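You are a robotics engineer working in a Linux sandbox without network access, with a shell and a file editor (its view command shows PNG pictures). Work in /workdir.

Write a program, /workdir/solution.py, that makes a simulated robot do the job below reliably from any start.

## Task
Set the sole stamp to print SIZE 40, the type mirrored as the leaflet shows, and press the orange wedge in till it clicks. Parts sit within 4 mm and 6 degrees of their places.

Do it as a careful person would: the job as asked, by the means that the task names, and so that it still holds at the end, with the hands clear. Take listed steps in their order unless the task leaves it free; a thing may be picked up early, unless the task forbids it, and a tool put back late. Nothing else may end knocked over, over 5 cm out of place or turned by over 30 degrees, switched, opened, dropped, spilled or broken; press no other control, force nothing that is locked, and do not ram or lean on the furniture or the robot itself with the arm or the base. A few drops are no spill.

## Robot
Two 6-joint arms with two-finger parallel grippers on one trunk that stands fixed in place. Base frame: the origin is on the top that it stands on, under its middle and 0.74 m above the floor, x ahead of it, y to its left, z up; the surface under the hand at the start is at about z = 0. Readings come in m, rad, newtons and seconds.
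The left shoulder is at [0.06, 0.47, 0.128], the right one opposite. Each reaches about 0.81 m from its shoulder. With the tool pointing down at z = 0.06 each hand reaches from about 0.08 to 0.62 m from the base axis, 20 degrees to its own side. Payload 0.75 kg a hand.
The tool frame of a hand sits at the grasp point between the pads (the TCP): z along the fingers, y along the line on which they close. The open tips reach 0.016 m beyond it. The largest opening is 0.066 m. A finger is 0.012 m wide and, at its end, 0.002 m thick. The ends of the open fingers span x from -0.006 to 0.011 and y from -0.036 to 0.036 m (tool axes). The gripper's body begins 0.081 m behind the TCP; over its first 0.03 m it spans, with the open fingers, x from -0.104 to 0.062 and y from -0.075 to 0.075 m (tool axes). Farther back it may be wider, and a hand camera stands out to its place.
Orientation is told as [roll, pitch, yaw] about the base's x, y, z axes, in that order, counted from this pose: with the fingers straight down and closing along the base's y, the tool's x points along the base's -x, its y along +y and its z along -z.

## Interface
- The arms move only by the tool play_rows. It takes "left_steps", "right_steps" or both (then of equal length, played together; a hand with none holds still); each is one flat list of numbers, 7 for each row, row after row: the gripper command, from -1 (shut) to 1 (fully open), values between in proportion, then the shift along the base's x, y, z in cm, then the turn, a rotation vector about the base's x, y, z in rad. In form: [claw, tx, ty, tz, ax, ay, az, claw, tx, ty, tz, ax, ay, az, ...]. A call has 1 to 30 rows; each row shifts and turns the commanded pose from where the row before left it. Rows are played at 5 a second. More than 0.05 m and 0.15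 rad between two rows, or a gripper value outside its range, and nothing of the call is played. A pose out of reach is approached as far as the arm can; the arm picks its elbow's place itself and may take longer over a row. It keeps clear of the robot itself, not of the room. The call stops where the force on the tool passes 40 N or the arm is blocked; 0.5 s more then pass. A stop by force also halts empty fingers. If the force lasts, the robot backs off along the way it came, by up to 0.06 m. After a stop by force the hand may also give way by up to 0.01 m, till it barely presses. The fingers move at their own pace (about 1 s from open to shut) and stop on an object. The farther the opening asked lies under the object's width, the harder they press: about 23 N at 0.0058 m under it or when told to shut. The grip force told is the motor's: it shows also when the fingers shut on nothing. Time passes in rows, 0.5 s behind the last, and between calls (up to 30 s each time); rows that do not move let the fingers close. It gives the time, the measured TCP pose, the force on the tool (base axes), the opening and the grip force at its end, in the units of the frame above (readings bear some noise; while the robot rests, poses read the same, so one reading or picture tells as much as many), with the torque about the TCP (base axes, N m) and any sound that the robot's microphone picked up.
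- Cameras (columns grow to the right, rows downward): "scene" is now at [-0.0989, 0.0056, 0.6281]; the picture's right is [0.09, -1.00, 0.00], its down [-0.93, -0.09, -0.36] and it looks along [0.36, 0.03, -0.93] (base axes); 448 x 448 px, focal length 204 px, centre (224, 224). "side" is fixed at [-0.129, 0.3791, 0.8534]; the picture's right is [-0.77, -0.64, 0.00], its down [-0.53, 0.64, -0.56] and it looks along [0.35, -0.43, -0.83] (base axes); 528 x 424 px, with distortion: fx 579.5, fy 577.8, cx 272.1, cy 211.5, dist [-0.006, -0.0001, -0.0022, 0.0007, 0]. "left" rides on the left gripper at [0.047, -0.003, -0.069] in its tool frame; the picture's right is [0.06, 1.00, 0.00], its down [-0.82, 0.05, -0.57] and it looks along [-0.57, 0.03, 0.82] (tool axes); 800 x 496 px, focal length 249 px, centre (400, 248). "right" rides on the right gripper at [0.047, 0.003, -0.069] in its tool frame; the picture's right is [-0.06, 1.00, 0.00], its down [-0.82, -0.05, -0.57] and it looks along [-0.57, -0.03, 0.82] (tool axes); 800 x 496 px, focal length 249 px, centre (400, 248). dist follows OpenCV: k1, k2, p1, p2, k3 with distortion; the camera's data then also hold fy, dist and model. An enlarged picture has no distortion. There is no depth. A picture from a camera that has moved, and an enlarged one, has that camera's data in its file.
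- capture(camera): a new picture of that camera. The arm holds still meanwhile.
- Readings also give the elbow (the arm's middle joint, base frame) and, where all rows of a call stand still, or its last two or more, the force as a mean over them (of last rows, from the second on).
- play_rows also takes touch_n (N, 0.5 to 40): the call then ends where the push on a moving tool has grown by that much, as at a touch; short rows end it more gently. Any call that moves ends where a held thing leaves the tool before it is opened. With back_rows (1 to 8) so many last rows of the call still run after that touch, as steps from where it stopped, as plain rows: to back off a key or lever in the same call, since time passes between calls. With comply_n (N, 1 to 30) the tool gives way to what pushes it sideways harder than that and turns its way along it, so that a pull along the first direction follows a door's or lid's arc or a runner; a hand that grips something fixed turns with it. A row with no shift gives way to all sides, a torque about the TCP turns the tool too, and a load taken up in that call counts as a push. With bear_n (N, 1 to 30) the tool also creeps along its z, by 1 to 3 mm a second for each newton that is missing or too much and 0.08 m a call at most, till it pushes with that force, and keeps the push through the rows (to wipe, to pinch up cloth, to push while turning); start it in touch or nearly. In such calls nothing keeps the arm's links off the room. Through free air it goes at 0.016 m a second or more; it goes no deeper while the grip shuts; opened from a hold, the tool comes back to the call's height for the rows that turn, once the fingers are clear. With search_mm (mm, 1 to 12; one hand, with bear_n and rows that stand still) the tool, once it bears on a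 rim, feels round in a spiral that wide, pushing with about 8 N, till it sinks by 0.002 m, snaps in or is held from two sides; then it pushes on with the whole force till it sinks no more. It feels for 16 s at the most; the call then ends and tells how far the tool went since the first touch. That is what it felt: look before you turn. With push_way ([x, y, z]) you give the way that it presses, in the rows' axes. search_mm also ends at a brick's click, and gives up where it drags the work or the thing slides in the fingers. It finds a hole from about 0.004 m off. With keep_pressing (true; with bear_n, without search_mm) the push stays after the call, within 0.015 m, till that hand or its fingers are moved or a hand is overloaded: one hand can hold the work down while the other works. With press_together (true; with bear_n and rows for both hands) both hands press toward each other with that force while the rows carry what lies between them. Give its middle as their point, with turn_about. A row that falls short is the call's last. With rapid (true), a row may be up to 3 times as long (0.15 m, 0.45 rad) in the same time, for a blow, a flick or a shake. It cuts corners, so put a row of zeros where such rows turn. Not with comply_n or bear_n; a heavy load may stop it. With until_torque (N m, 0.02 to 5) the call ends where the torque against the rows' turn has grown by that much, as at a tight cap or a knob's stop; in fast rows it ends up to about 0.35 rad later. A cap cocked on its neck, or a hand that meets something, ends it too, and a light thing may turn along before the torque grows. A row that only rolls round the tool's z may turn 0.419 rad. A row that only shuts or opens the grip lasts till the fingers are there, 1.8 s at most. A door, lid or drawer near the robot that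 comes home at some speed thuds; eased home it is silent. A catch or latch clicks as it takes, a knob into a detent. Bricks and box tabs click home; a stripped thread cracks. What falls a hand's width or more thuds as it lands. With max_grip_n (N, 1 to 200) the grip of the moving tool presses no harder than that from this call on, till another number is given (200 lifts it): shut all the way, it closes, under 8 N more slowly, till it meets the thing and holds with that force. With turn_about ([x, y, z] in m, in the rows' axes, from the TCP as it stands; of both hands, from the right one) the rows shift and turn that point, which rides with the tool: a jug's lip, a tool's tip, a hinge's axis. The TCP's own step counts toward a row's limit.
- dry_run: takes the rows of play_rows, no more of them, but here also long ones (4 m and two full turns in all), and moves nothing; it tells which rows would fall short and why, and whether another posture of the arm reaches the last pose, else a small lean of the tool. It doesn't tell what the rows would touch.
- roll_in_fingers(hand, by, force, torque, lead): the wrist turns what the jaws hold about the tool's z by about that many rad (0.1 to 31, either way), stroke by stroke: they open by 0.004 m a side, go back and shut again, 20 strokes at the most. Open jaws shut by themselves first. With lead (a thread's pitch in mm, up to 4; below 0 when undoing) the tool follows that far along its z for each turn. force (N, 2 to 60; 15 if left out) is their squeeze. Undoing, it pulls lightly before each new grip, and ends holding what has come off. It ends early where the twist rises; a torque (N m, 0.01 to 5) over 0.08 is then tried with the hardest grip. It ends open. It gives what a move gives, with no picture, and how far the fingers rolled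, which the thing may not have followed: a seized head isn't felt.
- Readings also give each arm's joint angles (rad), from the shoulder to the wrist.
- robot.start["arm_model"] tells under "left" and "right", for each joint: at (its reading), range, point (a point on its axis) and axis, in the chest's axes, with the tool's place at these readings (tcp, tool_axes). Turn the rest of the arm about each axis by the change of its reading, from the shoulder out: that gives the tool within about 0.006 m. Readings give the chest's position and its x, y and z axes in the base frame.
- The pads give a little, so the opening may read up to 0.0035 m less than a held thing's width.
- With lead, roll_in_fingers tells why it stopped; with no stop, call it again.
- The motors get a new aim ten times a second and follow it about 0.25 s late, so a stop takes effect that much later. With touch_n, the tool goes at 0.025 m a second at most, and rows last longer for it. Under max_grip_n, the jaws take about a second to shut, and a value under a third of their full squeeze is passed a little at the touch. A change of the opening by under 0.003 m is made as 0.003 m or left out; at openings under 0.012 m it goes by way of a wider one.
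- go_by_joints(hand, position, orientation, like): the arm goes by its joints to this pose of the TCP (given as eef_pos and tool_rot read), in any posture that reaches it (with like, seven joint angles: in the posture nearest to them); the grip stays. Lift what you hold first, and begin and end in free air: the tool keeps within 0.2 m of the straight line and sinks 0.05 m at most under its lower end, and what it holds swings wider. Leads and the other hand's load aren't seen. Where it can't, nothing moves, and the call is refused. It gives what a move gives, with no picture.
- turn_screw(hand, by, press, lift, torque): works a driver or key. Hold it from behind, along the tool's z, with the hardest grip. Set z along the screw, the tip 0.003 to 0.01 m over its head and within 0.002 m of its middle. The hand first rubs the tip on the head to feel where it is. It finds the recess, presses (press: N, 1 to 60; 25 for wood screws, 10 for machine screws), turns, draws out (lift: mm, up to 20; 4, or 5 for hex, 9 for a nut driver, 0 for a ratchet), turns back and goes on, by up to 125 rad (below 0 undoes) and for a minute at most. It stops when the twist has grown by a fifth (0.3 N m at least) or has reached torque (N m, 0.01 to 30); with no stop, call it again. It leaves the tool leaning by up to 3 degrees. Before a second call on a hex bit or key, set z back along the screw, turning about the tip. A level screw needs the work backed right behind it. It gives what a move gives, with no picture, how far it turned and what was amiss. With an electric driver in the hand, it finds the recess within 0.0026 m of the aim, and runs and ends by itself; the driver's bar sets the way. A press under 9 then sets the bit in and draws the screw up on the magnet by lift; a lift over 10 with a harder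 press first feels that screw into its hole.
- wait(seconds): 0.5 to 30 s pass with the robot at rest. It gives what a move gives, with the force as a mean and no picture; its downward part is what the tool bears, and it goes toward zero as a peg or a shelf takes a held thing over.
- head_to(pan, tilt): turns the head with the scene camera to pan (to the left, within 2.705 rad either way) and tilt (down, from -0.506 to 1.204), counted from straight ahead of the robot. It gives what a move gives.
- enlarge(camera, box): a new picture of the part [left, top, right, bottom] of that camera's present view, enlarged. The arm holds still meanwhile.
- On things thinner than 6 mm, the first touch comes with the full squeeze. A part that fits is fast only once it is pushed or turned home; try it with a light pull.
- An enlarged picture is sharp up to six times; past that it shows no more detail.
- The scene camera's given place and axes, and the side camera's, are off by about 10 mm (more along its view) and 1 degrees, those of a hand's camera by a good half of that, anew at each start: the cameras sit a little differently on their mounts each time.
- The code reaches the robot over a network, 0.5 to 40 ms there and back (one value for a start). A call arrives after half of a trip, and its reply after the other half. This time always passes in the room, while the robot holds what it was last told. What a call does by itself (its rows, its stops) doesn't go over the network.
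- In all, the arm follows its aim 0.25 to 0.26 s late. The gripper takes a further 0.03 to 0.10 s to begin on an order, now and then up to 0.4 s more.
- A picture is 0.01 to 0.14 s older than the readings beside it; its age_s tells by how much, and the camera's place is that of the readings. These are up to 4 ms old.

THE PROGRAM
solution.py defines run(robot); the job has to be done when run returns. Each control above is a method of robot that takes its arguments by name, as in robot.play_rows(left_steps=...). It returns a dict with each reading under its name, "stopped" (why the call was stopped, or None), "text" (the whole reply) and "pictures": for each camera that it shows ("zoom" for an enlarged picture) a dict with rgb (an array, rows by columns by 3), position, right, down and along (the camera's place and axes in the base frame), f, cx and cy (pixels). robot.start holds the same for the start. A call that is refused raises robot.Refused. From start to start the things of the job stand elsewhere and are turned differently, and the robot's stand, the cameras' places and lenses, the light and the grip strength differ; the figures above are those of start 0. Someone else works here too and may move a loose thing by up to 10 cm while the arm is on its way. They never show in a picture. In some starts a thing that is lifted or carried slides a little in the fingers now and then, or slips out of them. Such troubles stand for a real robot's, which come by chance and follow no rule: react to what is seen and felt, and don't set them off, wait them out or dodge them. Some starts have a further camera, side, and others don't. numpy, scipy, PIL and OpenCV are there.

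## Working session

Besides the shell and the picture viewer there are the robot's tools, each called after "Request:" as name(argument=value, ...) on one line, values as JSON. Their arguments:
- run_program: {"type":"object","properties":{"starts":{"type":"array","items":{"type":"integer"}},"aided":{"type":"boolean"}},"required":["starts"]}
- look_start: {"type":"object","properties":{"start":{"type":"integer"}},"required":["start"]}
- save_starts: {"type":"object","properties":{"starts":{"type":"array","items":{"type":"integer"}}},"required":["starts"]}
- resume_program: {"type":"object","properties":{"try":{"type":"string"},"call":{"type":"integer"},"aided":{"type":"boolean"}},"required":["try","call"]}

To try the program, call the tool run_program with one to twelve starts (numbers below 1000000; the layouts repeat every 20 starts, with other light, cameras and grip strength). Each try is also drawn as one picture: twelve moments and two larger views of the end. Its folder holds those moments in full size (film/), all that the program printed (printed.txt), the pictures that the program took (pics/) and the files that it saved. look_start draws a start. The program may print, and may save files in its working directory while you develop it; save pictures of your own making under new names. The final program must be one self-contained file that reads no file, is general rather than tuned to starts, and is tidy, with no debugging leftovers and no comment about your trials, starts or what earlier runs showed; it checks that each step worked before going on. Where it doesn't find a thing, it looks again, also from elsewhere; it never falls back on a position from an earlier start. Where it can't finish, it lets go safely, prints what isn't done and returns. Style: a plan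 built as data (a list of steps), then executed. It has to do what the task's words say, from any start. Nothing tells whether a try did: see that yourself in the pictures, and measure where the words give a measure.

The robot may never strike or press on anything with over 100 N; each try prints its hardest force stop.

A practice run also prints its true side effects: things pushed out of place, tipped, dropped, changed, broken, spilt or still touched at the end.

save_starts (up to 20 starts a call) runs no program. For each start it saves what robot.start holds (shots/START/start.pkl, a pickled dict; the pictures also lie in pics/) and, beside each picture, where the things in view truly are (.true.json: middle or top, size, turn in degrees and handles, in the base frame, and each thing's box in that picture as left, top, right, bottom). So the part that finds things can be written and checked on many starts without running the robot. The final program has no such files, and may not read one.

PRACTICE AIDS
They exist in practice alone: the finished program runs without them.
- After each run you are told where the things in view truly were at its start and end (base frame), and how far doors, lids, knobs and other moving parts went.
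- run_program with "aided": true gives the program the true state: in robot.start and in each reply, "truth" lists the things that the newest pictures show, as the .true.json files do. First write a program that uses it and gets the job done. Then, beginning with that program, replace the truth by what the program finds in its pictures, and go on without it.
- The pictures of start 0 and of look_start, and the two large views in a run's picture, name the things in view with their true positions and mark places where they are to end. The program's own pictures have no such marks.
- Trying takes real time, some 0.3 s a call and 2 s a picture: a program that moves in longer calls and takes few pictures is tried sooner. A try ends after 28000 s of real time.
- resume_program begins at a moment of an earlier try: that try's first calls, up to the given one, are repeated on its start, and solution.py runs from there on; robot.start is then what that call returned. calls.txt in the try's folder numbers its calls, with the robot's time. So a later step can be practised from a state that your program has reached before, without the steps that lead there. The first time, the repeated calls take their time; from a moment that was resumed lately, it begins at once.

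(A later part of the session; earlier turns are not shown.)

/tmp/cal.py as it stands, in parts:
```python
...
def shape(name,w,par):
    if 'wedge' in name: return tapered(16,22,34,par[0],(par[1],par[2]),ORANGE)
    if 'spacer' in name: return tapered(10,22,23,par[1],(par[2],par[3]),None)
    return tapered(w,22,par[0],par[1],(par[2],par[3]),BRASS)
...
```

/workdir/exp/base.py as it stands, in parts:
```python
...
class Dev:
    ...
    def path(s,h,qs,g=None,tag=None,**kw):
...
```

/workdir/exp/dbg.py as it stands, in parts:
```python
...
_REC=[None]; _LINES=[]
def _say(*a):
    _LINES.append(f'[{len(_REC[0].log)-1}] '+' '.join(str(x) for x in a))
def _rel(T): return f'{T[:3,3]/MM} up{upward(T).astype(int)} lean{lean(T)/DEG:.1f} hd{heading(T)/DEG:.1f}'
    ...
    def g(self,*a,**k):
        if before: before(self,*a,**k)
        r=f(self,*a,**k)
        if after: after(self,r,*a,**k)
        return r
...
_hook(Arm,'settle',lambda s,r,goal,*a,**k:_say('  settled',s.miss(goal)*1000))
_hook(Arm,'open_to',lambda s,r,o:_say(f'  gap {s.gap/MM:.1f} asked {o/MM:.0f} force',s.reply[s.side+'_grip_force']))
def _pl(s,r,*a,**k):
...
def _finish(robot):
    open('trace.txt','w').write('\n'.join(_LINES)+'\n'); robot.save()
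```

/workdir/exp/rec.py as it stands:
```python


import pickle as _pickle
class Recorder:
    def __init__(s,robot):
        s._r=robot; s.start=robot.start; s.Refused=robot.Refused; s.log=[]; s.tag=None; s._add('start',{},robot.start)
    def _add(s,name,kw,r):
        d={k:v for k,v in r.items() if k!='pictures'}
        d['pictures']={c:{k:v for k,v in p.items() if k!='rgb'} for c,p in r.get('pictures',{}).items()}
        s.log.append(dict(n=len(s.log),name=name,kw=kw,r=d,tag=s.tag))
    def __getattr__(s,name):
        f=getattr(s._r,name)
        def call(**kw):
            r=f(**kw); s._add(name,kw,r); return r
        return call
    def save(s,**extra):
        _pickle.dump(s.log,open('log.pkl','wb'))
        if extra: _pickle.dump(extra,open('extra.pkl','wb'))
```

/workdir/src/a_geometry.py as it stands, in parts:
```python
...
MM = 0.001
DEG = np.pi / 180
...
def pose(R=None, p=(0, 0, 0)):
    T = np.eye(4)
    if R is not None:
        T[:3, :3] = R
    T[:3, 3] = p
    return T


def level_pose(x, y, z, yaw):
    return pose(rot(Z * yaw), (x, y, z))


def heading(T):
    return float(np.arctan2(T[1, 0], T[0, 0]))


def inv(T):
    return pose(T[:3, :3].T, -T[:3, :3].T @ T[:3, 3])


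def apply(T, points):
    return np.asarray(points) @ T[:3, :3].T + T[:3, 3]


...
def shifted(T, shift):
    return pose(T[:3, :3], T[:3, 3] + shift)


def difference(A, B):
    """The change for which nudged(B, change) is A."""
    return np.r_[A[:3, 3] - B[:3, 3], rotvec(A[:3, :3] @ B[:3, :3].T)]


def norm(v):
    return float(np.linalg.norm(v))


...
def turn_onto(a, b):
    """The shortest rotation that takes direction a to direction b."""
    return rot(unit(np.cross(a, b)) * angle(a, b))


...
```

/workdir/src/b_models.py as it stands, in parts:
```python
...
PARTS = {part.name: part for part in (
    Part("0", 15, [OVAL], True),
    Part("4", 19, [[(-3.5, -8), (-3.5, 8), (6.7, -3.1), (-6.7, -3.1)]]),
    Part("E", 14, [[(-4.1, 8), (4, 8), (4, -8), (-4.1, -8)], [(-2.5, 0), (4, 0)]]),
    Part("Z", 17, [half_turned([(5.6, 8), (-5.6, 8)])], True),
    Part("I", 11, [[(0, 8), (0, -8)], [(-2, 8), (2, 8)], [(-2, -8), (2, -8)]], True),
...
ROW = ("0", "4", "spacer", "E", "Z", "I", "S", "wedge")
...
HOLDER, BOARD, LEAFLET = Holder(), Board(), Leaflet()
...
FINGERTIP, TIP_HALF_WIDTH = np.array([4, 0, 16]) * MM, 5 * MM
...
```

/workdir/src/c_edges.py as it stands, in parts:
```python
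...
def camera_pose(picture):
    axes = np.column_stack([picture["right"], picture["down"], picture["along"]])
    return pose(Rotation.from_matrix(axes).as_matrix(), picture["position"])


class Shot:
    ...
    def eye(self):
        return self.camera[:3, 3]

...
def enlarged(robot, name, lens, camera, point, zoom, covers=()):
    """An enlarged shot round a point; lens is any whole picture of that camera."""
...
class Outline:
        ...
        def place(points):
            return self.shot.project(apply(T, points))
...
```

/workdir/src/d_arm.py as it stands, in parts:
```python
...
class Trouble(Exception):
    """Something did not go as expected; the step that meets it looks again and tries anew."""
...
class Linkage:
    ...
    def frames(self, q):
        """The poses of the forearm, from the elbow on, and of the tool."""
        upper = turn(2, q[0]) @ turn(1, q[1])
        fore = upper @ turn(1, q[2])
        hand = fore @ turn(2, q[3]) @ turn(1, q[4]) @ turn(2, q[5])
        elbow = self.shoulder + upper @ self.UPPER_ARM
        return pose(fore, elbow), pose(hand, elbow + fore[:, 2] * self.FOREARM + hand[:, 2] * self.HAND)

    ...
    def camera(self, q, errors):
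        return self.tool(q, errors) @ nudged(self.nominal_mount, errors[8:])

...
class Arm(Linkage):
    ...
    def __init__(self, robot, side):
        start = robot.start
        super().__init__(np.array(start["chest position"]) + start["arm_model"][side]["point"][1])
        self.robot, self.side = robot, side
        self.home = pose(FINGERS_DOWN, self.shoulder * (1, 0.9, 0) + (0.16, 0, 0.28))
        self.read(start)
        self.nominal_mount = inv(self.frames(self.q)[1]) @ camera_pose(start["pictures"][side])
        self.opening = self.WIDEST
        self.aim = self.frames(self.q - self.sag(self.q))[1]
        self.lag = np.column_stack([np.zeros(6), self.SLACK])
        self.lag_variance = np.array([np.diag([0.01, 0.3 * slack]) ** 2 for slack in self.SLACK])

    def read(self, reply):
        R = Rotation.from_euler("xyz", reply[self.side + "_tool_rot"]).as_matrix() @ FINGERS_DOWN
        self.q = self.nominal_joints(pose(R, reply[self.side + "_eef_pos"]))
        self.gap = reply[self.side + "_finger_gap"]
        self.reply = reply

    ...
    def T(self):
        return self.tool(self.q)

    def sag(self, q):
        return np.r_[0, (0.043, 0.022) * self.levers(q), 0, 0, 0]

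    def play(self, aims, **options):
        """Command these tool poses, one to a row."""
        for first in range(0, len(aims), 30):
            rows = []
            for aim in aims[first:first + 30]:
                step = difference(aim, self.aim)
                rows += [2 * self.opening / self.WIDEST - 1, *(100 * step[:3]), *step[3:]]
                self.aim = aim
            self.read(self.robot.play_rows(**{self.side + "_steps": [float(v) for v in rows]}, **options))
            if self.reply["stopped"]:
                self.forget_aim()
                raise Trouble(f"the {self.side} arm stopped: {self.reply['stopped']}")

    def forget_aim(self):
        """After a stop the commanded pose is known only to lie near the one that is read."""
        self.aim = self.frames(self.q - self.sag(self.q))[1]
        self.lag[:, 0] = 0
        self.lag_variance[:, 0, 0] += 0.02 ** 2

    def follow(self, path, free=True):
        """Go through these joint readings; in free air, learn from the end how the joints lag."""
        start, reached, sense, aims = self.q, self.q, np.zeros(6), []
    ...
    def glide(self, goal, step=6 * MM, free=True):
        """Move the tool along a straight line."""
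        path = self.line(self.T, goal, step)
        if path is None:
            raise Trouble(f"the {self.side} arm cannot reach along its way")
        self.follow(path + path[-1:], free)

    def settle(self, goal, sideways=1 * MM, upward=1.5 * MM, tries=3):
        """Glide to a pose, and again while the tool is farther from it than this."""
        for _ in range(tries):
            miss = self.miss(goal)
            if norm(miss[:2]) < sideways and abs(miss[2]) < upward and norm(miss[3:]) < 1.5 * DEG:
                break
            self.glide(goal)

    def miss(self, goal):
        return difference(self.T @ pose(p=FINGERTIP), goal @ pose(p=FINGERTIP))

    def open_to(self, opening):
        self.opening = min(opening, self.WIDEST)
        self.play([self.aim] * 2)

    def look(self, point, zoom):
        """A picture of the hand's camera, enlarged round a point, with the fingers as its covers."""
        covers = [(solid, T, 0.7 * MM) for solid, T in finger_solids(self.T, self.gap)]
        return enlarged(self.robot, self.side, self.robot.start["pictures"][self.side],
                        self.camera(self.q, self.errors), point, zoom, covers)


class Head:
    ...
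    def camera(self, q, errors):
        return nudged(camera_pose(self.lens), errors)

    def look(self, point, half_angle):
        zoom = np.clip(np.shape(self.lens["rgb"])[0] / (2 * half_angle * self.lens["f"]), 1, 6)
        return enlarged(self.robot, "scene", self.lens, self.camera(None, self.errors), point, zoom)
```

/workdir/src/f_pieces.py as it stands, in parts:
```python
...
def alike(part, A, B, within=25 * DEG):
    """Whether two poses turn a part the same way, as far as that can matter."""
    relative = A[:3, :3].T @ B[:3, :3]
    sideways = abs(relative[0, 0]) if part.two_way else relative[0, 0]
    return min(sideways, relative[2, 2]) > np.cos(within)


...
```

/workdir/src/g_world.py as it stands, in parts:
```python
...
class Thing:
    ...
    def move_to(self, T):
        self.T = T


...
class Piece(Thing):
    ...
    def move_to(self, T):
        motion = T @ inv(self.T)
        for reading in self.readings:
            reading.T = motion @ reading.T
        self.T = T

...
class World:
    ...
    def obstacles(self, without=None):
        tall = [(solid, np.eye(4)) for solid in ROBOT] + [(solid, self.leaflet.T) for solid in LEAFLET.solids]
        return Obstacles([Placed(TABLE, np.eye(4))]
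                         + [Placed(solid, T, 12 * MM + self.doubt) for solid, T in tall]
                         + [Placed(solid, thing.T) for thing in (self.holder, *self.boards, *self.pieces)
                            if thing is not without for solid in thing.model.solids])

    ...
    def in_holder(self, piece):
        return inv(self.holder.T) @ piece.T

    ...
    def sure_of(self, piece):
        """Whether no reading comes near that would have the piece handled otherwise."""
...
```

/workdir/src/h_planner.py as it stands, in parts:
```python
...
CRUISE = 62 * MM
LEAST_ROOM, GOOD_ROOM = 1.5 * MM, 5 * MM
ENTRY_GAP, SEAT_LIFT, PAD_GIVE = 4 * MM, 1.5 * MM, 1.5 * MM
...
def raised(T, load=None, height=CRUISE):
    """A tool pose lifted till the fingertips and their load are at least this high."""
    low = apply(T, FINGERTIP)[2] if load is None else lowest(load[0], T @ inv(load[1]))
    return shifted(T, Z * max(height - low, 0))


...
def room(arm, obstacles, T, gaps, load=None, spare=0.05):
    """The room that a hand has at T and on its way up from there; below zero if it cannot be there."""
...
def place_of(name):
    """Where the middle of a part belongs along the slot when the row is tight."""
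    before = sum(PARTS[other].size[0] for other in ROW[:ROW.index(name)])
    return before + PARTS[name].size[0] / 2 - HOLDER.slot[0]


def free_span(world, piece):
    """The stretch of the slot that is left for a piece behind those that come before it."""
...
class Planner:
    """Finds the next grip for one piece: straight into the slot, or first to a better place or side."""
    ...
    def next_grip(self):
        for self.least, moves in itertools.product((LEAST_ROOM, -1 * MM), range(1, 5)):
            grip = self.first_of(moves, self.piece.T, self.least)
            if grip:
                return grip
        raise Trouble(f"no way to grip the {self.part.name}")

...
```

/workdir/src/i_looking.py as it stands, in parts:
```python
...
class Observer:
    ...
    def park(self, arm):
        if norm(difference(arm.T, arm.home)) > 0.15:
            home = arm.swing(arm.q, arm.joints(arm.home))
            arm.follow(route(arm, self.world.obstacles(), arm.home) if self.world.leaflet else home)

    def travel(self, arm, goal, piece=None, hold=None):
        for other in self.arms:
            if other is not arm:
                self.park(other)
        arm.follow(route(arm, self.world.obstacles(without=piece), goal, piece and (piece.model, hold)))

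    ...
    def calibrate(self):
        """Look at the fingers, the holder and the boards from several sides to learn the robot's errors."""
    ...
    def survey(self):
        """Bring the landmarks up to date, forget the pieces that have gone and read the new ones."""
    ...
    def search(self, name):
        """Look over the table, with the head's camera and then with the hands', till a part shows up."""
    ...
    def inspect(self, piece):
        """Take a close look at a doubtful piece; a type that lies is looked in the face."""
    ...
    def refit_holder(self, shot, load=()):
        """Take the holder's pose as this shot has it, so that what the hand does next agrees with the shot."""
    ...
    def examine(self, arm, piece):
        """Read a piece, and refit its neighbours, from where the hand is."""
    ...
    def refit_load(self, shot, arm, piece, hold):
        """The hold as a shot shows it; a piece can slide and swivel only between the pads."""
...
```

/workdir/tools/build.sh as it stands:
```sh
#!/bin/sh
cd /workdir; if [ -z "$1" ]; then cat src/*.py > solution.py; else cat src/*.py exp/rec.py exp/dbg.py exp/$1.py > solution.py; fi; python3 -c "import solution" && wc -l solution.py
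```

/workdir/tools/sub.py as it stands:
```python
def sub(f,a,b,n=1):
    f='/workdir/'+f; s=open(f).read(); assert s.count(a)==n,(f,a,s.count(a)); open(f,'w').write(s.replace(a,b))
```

```bash
cd /workdir && cp -r src /tmp/src_ctx3_start && python3 - <<'EOF'
import sys; sys.path.insert(0,'tools')
from sub import sub
f='src/d_arm.py'
sub(f,'''        self.nominal_mount = inv(self.frames(self.q)[1]) @ camera_pose(start["pictures"][side])
        self.opening = self.WIDEST
''','''        self.lens = start["pictures"][side]
        self.nominal_mount = inv(self.frames(self.q)[1]) @ camera_pose(self.lens)
        self.opening, self.held_width = self.WIDEST, None
''')
sub(f,'''            if self.reply["stopped"]:
                self.forget_aim()
                raise Trouble(f"the {self.side} arm stopped: {self.reply['stopped']}")

    def forget_aim(self):
        """After a stop the commanded pose is known only to lie near the one that is read."""
        self.aim = self.frames(self.q - self.sag(self.q))[1]
        self.lag[:, 0] = 0
        self.lag_variance[:, 0, 0] += 0.02 ** 2
''','''            if self.reply["stopped"]:
                self.forget_aim()
                raise Trouble(f"the {self.side} arm stopped: {self.reply['stopped']}")
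            if self.held_width and not -4.5 * MM < self.gap - self.held_width < 2 * MM:
                raise Trouble(f"the {self.side} fingers do not hold their load as they should")

    def forget_aim(self):
        """After a stop the robot takes the pose that it reads for the commanded one."""
        self.aim = self.frames(self.q)[1]
        self.lag[:, 0] = 0
        self.lag_variance[:, 0, 0] += 0.01 ** 2
''')
sub(f,'''    def open_to(self, opening):
        self.opening = min(opening, self.WIDEST)
        self.play([self.aim] * 2)
''','''    def open_to(self, opening, held_width=None):
        """Move the fingers; with held_width, every move from here on checks that they hold something so wide."""
        self.opening, self.held_width = min(opening, self.WIDEST), held_width
        self.play([self.aim] * 2)
''')
sub(f,'''        return enlarged(self.robot, self.side, self.robot.start["pictures"][self.side],
                        self.camera(self.q, self.errors), point, zoom, covers)''','''        return enlarged(self.robot, self.side, self.lens, self.camera(self.q, self.errors), point, zoom, covers)''')
EOF
cat > src/j_job.py <<'EOF'


# ---------------------------------------------------------------- the job

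@dataclass
class Load:
    """A piece in a hand: the tool's pose in the piece's frame, and where the tool took it."""

    piece: Piece
    grip: Grip
    hold: np.ndarray
    taken_at: np.ndarray


class Job(Observer):
    def __init__(self, robot):
        super().__init__(robot)
        self.load = None
        self.clicked = False

    def find(self, name):
        """The piece of this name, after as many close looks as it takes to be sure of it."""
        for _ in range(8):
            if not self.world.piece(name):
                self.search(name)
            piece = self.world.piece(name)
            if self.world.sure_of(piece) or piece.looks >= 3:
                break
            self.inspect(piece)
        return piece

    def seated(self, name, slack=7 * MM):
        """Whether a part stands on the slot's floor, the right way round, no farther along than this."""
        piece = self.world.piece(name)
        if not piece:
            return False
        relative, part = self.world.in_holder(piece), piece.model
        x, y, z = relative[:3, 3] - (place_of(name), 0, part.size[2] / 2 - HOLDER.slot[2])
        return (alike(part, relative, np.eye(4), 5 * DEG) and -2.5 * MM < x < slack and abs(y) < 2.5 * MM
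                and -3 * MM < z < (11 * MM if name == "wedge" else 3 * MM))

    def move_part(self, name):
        """Bring a part one grip nearer to its place."""
        piece = self.find(name)
        if not self.seated(name):
            grip = Planner(self.world, self.arms, piece).next_grip()
            if self.approach(piece, grip):
                self.pick_up(piece, grip)
                (self.insert if grip.into_slot else self.set_down)(piece, grip)

    def approach(self, piece, grip):
        """Hover over a piece and read it again; tells whether the grip still suits it."""
        arm, part, before = grip.arm, piece.model, piece.T
        load = (part, grip.hold)

        def free():
            return room(arm, self.world.obstacles(without=piece), piece.T @ grip.hold, [grip.opening], load, 0.0)

        planned = free()
        arm.opening = grip.opening
        self.travel(arm, raised(piece.T @ grip.hold))
        self.examine(arm, piece)
        change = difference(piece.T, before)
        return (piece.model is part and norm(change[:3]) < 15 * MM and norm(change[3:]) < 20 * DEG
                and free() > min(planned, LEAST_ROOM) - 0.7 * MM)

    def pick_up(self, piece, grip):
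        arm, goal = grip.arm, piece.T @ grip.hold
        top = apply(piece.T, piece.model.corners)[:, 2].max()
        arm.settle(raised(goal, height=top + 7 * MM), 1.2 * MM, 3 * MM)
        arm.glide(goal, 4 * MM, free=False)
        if arm.miss(goal)[2] > 6 * MM:
            raise Trouble(f"the fingers met something on their way down to the {piece.model.name}")
        arm.settle(goal, 1.5 * MM, tries=2)
        inside = inv(arm.T) @ piece.T
        closing = inside[:3, :3] @ grip.hold[:3, 1]
        hold = inv(pose(turn_onto(closing, Y) @ inside[:3, :3], inside[:3, 3] * (1, 0, 1)))
        self.load = Load(piece, grip, hold, arm.T)
        arm.open_to(0.0, grip.width)
        arm.glide(raised(goal, (piece.model, hold)))

    def look_at_load(self, zoom):
        """Refit the carried piece in a new shot; gives the shot and the hold."""
        load, arm = self.load, self.load.grip.arm
        shot = arm.look(apply(arm.T @ inv(load.hold), (0, 0, 0)), zoom)
        load.hold = self.refit_load(shot, arm, load.piece, load.hold)
        load.piece.move_to(arm.T @ inv(load.hold))
        return shot, load.hold

    def release(self, opening, resting):
        """Open the fingers, leaving the piece at that pose, and draw the hand up."""
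        arm, piece = self.load.grip.arm, self.load.piece
        arm.open_to(opening)
        self.load = None
        piece.move_to(resting)
        arm.glide(raised(arm.T, height=CRUISE + 8 * MM))

    def set_down(self, piece, grip):
        arm, hold = grip.arm, self.load.hold
        self.travel(arm, raised(grip.target @ hold, (piece.model, hold)), piece, hold)
        _, hold = self.look_at_load(2.5)
        goal = grip.target @ hold
        if room(arm, self.world.obstacles(without=piece), goal, [arm.gap], spare=-0.03) < 0:
            raise Trouble(f"the {piece.model.name} has slid too far in the fingers")
        arm.settle(shifted(goal, 8 * MM * Z), 3 * MM, 2 * MM)
        arm.glide(shifted(goal, -2 * MM * Z), 3 * MM, free=False)
        piece.looks = 0
        self.release(grip.opening, shifted(grip.target, arm.miss(goal)[:3] * (1, 1, 0)))

    def insert(self, piece, grip):
        world, arm, hold, size = self.world, grip.arm, self.load.hold, piece.model.size
        low, high = free_span(world, piece)
        entry = low + size[0] / 2 + np.clip((high - low - size[0]) / 2, 0, ENTRY_GAP)
        spin = np.pi * round(heading(inv(world.holder.T) @ grip.target) / np.pi)

        def slot_pose(x, foot):
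            """The piece's pose with its middle at x and its foot so high over the slot's mouth."""
            return world.holder.T @ level_pose(x, 0, foot + size[2] / 2, spin)

        self.travel(arm, raised(slot_pose(entry, 0) @ hold, (piece.model, hold)), piece, hold)
        for sideways in (3 * MM, 1.1 * MM):
            shot, hold = self.look_at_load(1.6)
            self.refit_holder(shot)
            arm.settle(slot_pose(entry, 5 * MM) @ hold, sideways, 2.5 * MM, 4)
        down = SEAT_LIFT - HOLDER.slot[2]
        goal = slot_pose(entry, down) @ hold
        if room(arm, world.obstacles(without=piece), goal, [arm.gap], spare=-0.03) < -1 * MM:
            raise Trouble(f"the {piece.model.name} has slid too far in the fingers")
        arm.glide(goal, 3 * MM, free=False)
        if arm.miss(goal)[2] > 6 * MM and piece.model.name != "wedge":
            raise Trouble(f"the {piece.model.name} did not enter the slot")
        if piece.model.name != "wedge":
            arm.settle(goal, 3 * MM, tries=2)
            arm.glide(slot_pose(place_of(piece.model.name) - 2 * MM, down) @ hold, 2 * MM, free=False)
        x = apply(inv(world.holder.T) @ arm.T @ inv(hold), (0, 0, 0))[0]
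        self.release(size[1] + 10 * MM, slot_pose(max(x, place_of(piece.model.name)), -HOLDER.slot[2]))
        self.examine(arm, piece)

    def let_go(self):
        """Put back what is still in the fingers where it was taken, and draw the hand up."""
        load, self.load = self.load, None
        if load:
            arm = load.grip.arm
            self.world.pieces.remove(load.piece)
            arm.open_to(0.0)
            if arm.gap > 5 * MM and norm(arm.miss(load.taken_at)[:3]) > 6 * MM:
                self.travel(arm, raised(load.taken_at, (load.piece.model, load.hold)), load.piece, load.hold)
                arm.glide(shifted(load.taken_at, 2 * MM * Z), 4 * MM, free=False)
            if arm.gap > 5 * MM or norm(arm.miss(load.taken_at)[:3]) < 6 * MM:
                arm.open_to(max(load.grip.opening, arm.gap + 6 * MM))
        for arm in self.arms:
            if apply(arm.T, FINGERTIP)[2] < CRUISE - 5 * MM:
                arm.glide(raised(arm.T))
EOF
cat > exp/dbg2.py <<'EOF'


import pickle as _pk, os as _os
def _shared():
    d={('part',k):v for k,v in PARTS.items()}; d.update({('m','H'):HOLDER,('m','B'):BOARD,('m','L'):LEAFLET,('robot',):_REC[0]})
    d.update({('cls',k):v for k,v in globals().items() if isinstance(v,type) and v.__module__==Job.__module__}); return d
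def _dump(job):
    ids={id(v):k for k,v in _shared().items()}
    class P(_pk.Pickler):
        def persistent_id(s,o): return ids.get(id(o))
        def reducer_override(s,o):
            if id(type(o)) in ids: return _new,(type(o),),o.__dict__
            return NotImplemented
    ids[id(_new)]=('new',)
    ls=[(v,v.lens,getattr(v,'reply',None)) for v in job.arms+([job.head] if job.head else [])]
    for v,l,r in ls:
        v.lens=dict(l,rgb=np.zeros(np.shape(l['rgb'])[:2]+(0,)))
        if r: v.reply={k:x for k,x in r.items() if k not in('pictures','truth')}
    try:
        with open(f'state_{len(_REC[0].log)-1+_OFF[0]:03d}.pkl','wb') as f: P(f).dump(job)
    finally:
        for v,l,r in ls: v.lens=l
def _new(c): return c.__new__(c)
_OFF=[0]
def _restore(path):
    d=_shared(); d[('new',)]=_new
    class U(_pk.Unpickler):
        def persistent_load(s,k): return d[k]
    _OFF[0]=int(path[-7:-4])
    return U(open(path,'rb')).load()
EOF
python3 - <<'EOF'
s=open('/workdir/exp/dbg.py').read()
s=s.replace("f'[{len(_REC[0].log)-1}] '","f'[{len(_REC[0].log)-1+_OFF[0]}] '").replace("lambda s,r,o:_say(f'  gap","lambda s,r,o,h=None:_say(f'  gap")
open('/workdir/exp/dbg.py','w').write(s+open('/workdir/exp/dbg2.py').read())
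EOF
rm exp/dbg2.py
cat > exp/e5.py <<'EOF'
def run(robot):
    robot=_REC[0]=Recorder(robot); t0=_time.process_time()
    try:
        job=Job(robot); job.calibrate(); job.survey(); troubles=0
        for k in range(30):
            name=next((n for n in ROW if not job.seated(n)),None)
            _dump(job)
            if not name or troubles>4: break
            try: job.move_part(name)
            except Trouble as e:
                troubles+=1; print(len(robot.log),'TROUBLE',name,e); job.let_go(); job.survey()
        print('end',name,len(robot.log),round(_time.process_time()-t0))
        if name: return
        w=job.world; p=w.piece('wedge'); G=Planner(w,job.arms,p); g=min(G.seats,key=lambda g:g.cost); arm=g.arm
        hold=pose(g.hold[:3,:3],Z*0.017-g.hold[:3,:3]@FINGERTIP); arm.opening=0.0
        job.travel(arm,raised(p.T@hold,height=0.08)); arm.settle(shifted(p.T@hold,5*MM*Z)); _dump(job)
        for f in (6,12,20,30):
            r=robot.play_rows(**{arm.side+'_steps':[-1,0,0,0,0,0,0]*12},bear_n=f); arm.read(r)
            print(f,arm.miss(p.T@hold)*1000,[l for l in r['text'].split('\n') if not l.startswith(('left_','right_','chest','head'))],r[arm.side+'_ft_force'])
        print([k for k in r.keys() if not k.startswith(('left','right'))])
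        arm.forget_aim(); arm.glide(raised(arm.T,height=0.085)); arm.open_to(0.04); job.examine(arm,p)
        job.park(arm)
    except Exception: print(_tb.format_exc()[-900:])
    finally: _finish(robot)
EOF
tools/build.sh e5
```

```text
2013 solution.py
```

Request:
run_program(starts=[6,2], aided=true)

```text
start 6: the program ran to its end; ended at 691 s after 282 calls; force stops 0; side effects: none; picture: runs/009_start6/film.png
truly, at the start (base frame, m): type holder middle [0.288, 0.008, 0.014], turned 84.0 degrees; letter z type middle [0.224, -0.147, 0.009], turned 2.0 degrees; letter s type middle [0.419, -0.254, 0.021], turned 34.0 degrees; letter e type middle [0.402, -0.3, 0.021], turned 148.0 degrees; letter i type middle [0.341, -0.164, 0.021], turned -93.0 degrees; figure four type middle [0.357, 0.336, 0.01], turned 144.0 degrees; figure nought type middle [0.417, 0.214, 0.021], turned 142.0 degrees; type spacer middle [0.369, 0.356, 0.012], turned 100.0 degrees; lock wedge middle [0.27, 0.205, 0.016], turned 177.0 degrees; figure seven type middle [0.377, 0.22, 0.021], turned -90.0 degrees; figure board middle [0.335, 0.22, 0.004], turned -90.0 degrees; letter l type middle [0.305, -0.22, 0.021], turned -90.0 degrees; letter r type middle [0.377, -0.22, 0.021], turned -90.0 degrees; figure three type middle [0.305, 0.274, 0.021], turned -90.0 degrees; letter board middle [0.335, -0.22, 0.004], turned -90.0 degrees; stamp leaflet middle [0.609, 0.026, 0.133], turned -88.0 degrees
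truly, at the end (base frame, m): type holder middle [0.288, 0.008, 0.014], turned 84.0 degrees; letter z type middle [0.304, 0.013, 0.029], turned 84.0 degrees; letter s type middle [0.306, 0.04, 0.029], turned -96.0 degrees; letter e type middle [0.302, -0.003, 0.029], turned 84.0 degrees; letter i type middle [0.305, 0.027, 0.029], turned -96.0 degrees; figure four type middle [0.3, -0.029, 0.029], turned 84.0 degrees; figure nought type middle [0.297, -0.046, 0.029], turned -96.0 degrees; type spacer middle [0.301, -0.015, 0.028], turned 84.0 degrees; lock wedge middle [0.308, 0.058, 0.033], turned -96.0 degrees; figure three type middle [0.305, 0.274, 0.021], turned -90.0 degrees; letter l type middle [0.305, -0.22, 0.021], turned -90.0 degrees; letter board middle [0.335, -0.22, 0.004], turned -90.0 degrees; figure board middle [0.335, 0.22, 0.004], turned -90.0 degrees; letter r type middle [0.377, -0.22, 0.021], turned -90.0 degrees; figure seven type middle [0.377, 0.22, 0.021], turned -90.0 degrees; folded blue t-shirt middle [0.304, 0.788, 0.037], turned -89.0 degrees
67 TROUBLE 4 the 4 is not where it was
72 TROUBLE 4 the 4 is not where it was
end None 273 100
6 [ 0.7 -2.   0.5 -9.2 -9.7 -2.3] ['clock: 671.3', "left joints allow a turn about the tool's z of: [5.585, -0.524]"] [0.3, -0.8, 7.3]
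12 [ -0.   -1.8  -0.2 -11.2  -9.6  -2.2] ['clock: 674.3', "left joints allow a turn about the tool's z of: [5.585, -0.524]", 'heard: snap'] [-0.4, 1.8, 12.9]
20 [  0.1  -1.9  -0.2 -16.6 -14.2  -2. ] ['clock: 677.2', "left joints allow a turn about the tool's z of: [5.585, -0.524]"] [-3.0, 4.6, 21.5]
30 [  0.2  -2.1  -0.2 -21.8 -17.8  -1.8] ['clock: 680.1', "left joints allow a turn about the tool's z of: [5.585, -0.524]"] [-4.5, 7.6, 33.4]
['stopped', 'text', 'clock', 'chest position', 'chest axes', 'head pan, tilt', 'truth', 'pictures']

start 2: the program ran to its end; ended at 596 s after 241 calls; force stops 0; side effects: none; picture: runs/009_start2/film.png
truly, at the start (base frame, m): type holder middle [0.184, 0.0, 0.014], turned 90.0 degrees; letter z type middle [0.134, -0.285, 0.009], turned -68.0 degrees; letter s type middle [0.169, -0.227, 0.021], turned 0.0 degrees; letter e type middle [0.228, -0.278, 0.021], turned -115.0 degrees; letter i type middle [0.225, -0.149, 0.021], turned -71.0 degrees; figure four type middle [0.247, 0.309, 0.021], turned -116.0 degrees; figure nought type middle [0.298, 0.251, 0.021], turned 38.0 degrees; type spacer middle [0.16, 0.263, 0.02], turned 131.0 degrees; lock wedge middle [0.173, 0.131, 0.016], turned -94.0 degrees; stamp leaflet middle [0.465, 0.102, 0.133], turned -87.0 degrees; figure seven type middle [0.277, 0.22, 0.021], turned -90.0 degrees; letter r type middle [0.277, -0.22, 0.021], turned -90.0 degrees; figure board middle [0.235, 0.22, 0.004], turned -90.0 degrees; letter l type middle [0.205, -0.22, 0.021], turned -90.0 degrees; letter board middle [0.235, -0.22, 0.004], turned -90.0 degrees; figure three type middle [0.205, 0.274, 0.021], turned -90.0 degrees
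truly, at the end (base frame, m): type holder middle [0.184, 0.0, 0.014], turned 90.0 degrees; letter z type middle [0.199, 0.006, 0.029], turned -90.0 degrees; letter s type middle [0.199, 0.033, 0.029], turned 90.0 degrees; letter e type middle [0.199, -0.01, 0.029], turned 90.0 degrees; letter i type middle [0.199, 0.02, 0.029], turned -90.0 degrees; figure four type middle [0.199, -0.036, 0.029], turned 90.0 degrees; figure nought type middle [0.199, -0.053, 0.029], turned 90.0 degrees; type spacer middle [0.199, -0.022, 0.028], turned 90.0 degrees; lock wedge middle [0.199, 0.052, 0.033], turned -90.0 degrees; figure three type middle [0.205, 0.274, 0.021], turned -90.0 degrees; letter l type middle [0.205, -0.22, 0.021], turned -90.0 degrees; figure seven type middle [0.277, 0.22, 0.021], turned -90.0 degrees; letter r type middle [0.277, -0.22, 0.021], turned -90.0 degrees; figure board middle [0.235, 0.22, 0.004], turned -90.0 degrees; letter board middle [0.235, -0.22, 0.004], turned -90.0 degrees; folded blue t-shirt middle [0.204, 0.788, 0.037], turned -89.0 degrees
105 TROUBLE E the E is not where it was
end None 232 80
6 [ 1.7  0.1  0.8 -1.9 -1.7 -6.6] ['clock: 577.2', "left joints allow a turn about the tool's z of: [5.76, -0.175]"] [0.0, -2.0, 8.0]
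12 [ 1.3  0.  -0.  -6.  -1.8 -7.1] ['clock: 580.1', "left joints allow a turn about the tool's z of: [5.76, -0.175]", 'heard: snap'] [-1.2, 0.7, 14.4]
20 [  1.4   0.   -0.1 -12.9  -3.   -7.8] ['clock: 583.1', "left joints allow a turn about the tool's z of: [5.76, -0.175]"] [-1.5, 4.2, 23.0]
30 [  1.5  -0.1  -0.2 -17.7  -5.1 -10.2] ['clock: 586.0', "left joints allow a turn about the tool's z of: [5.76, -0.175]"] [-2.0, 8.3, 33.1]
['stopped', 'text', 'clock', 'chest position', 'chest axes', 'head pan, tilt', 'truth', 'pictures']
```

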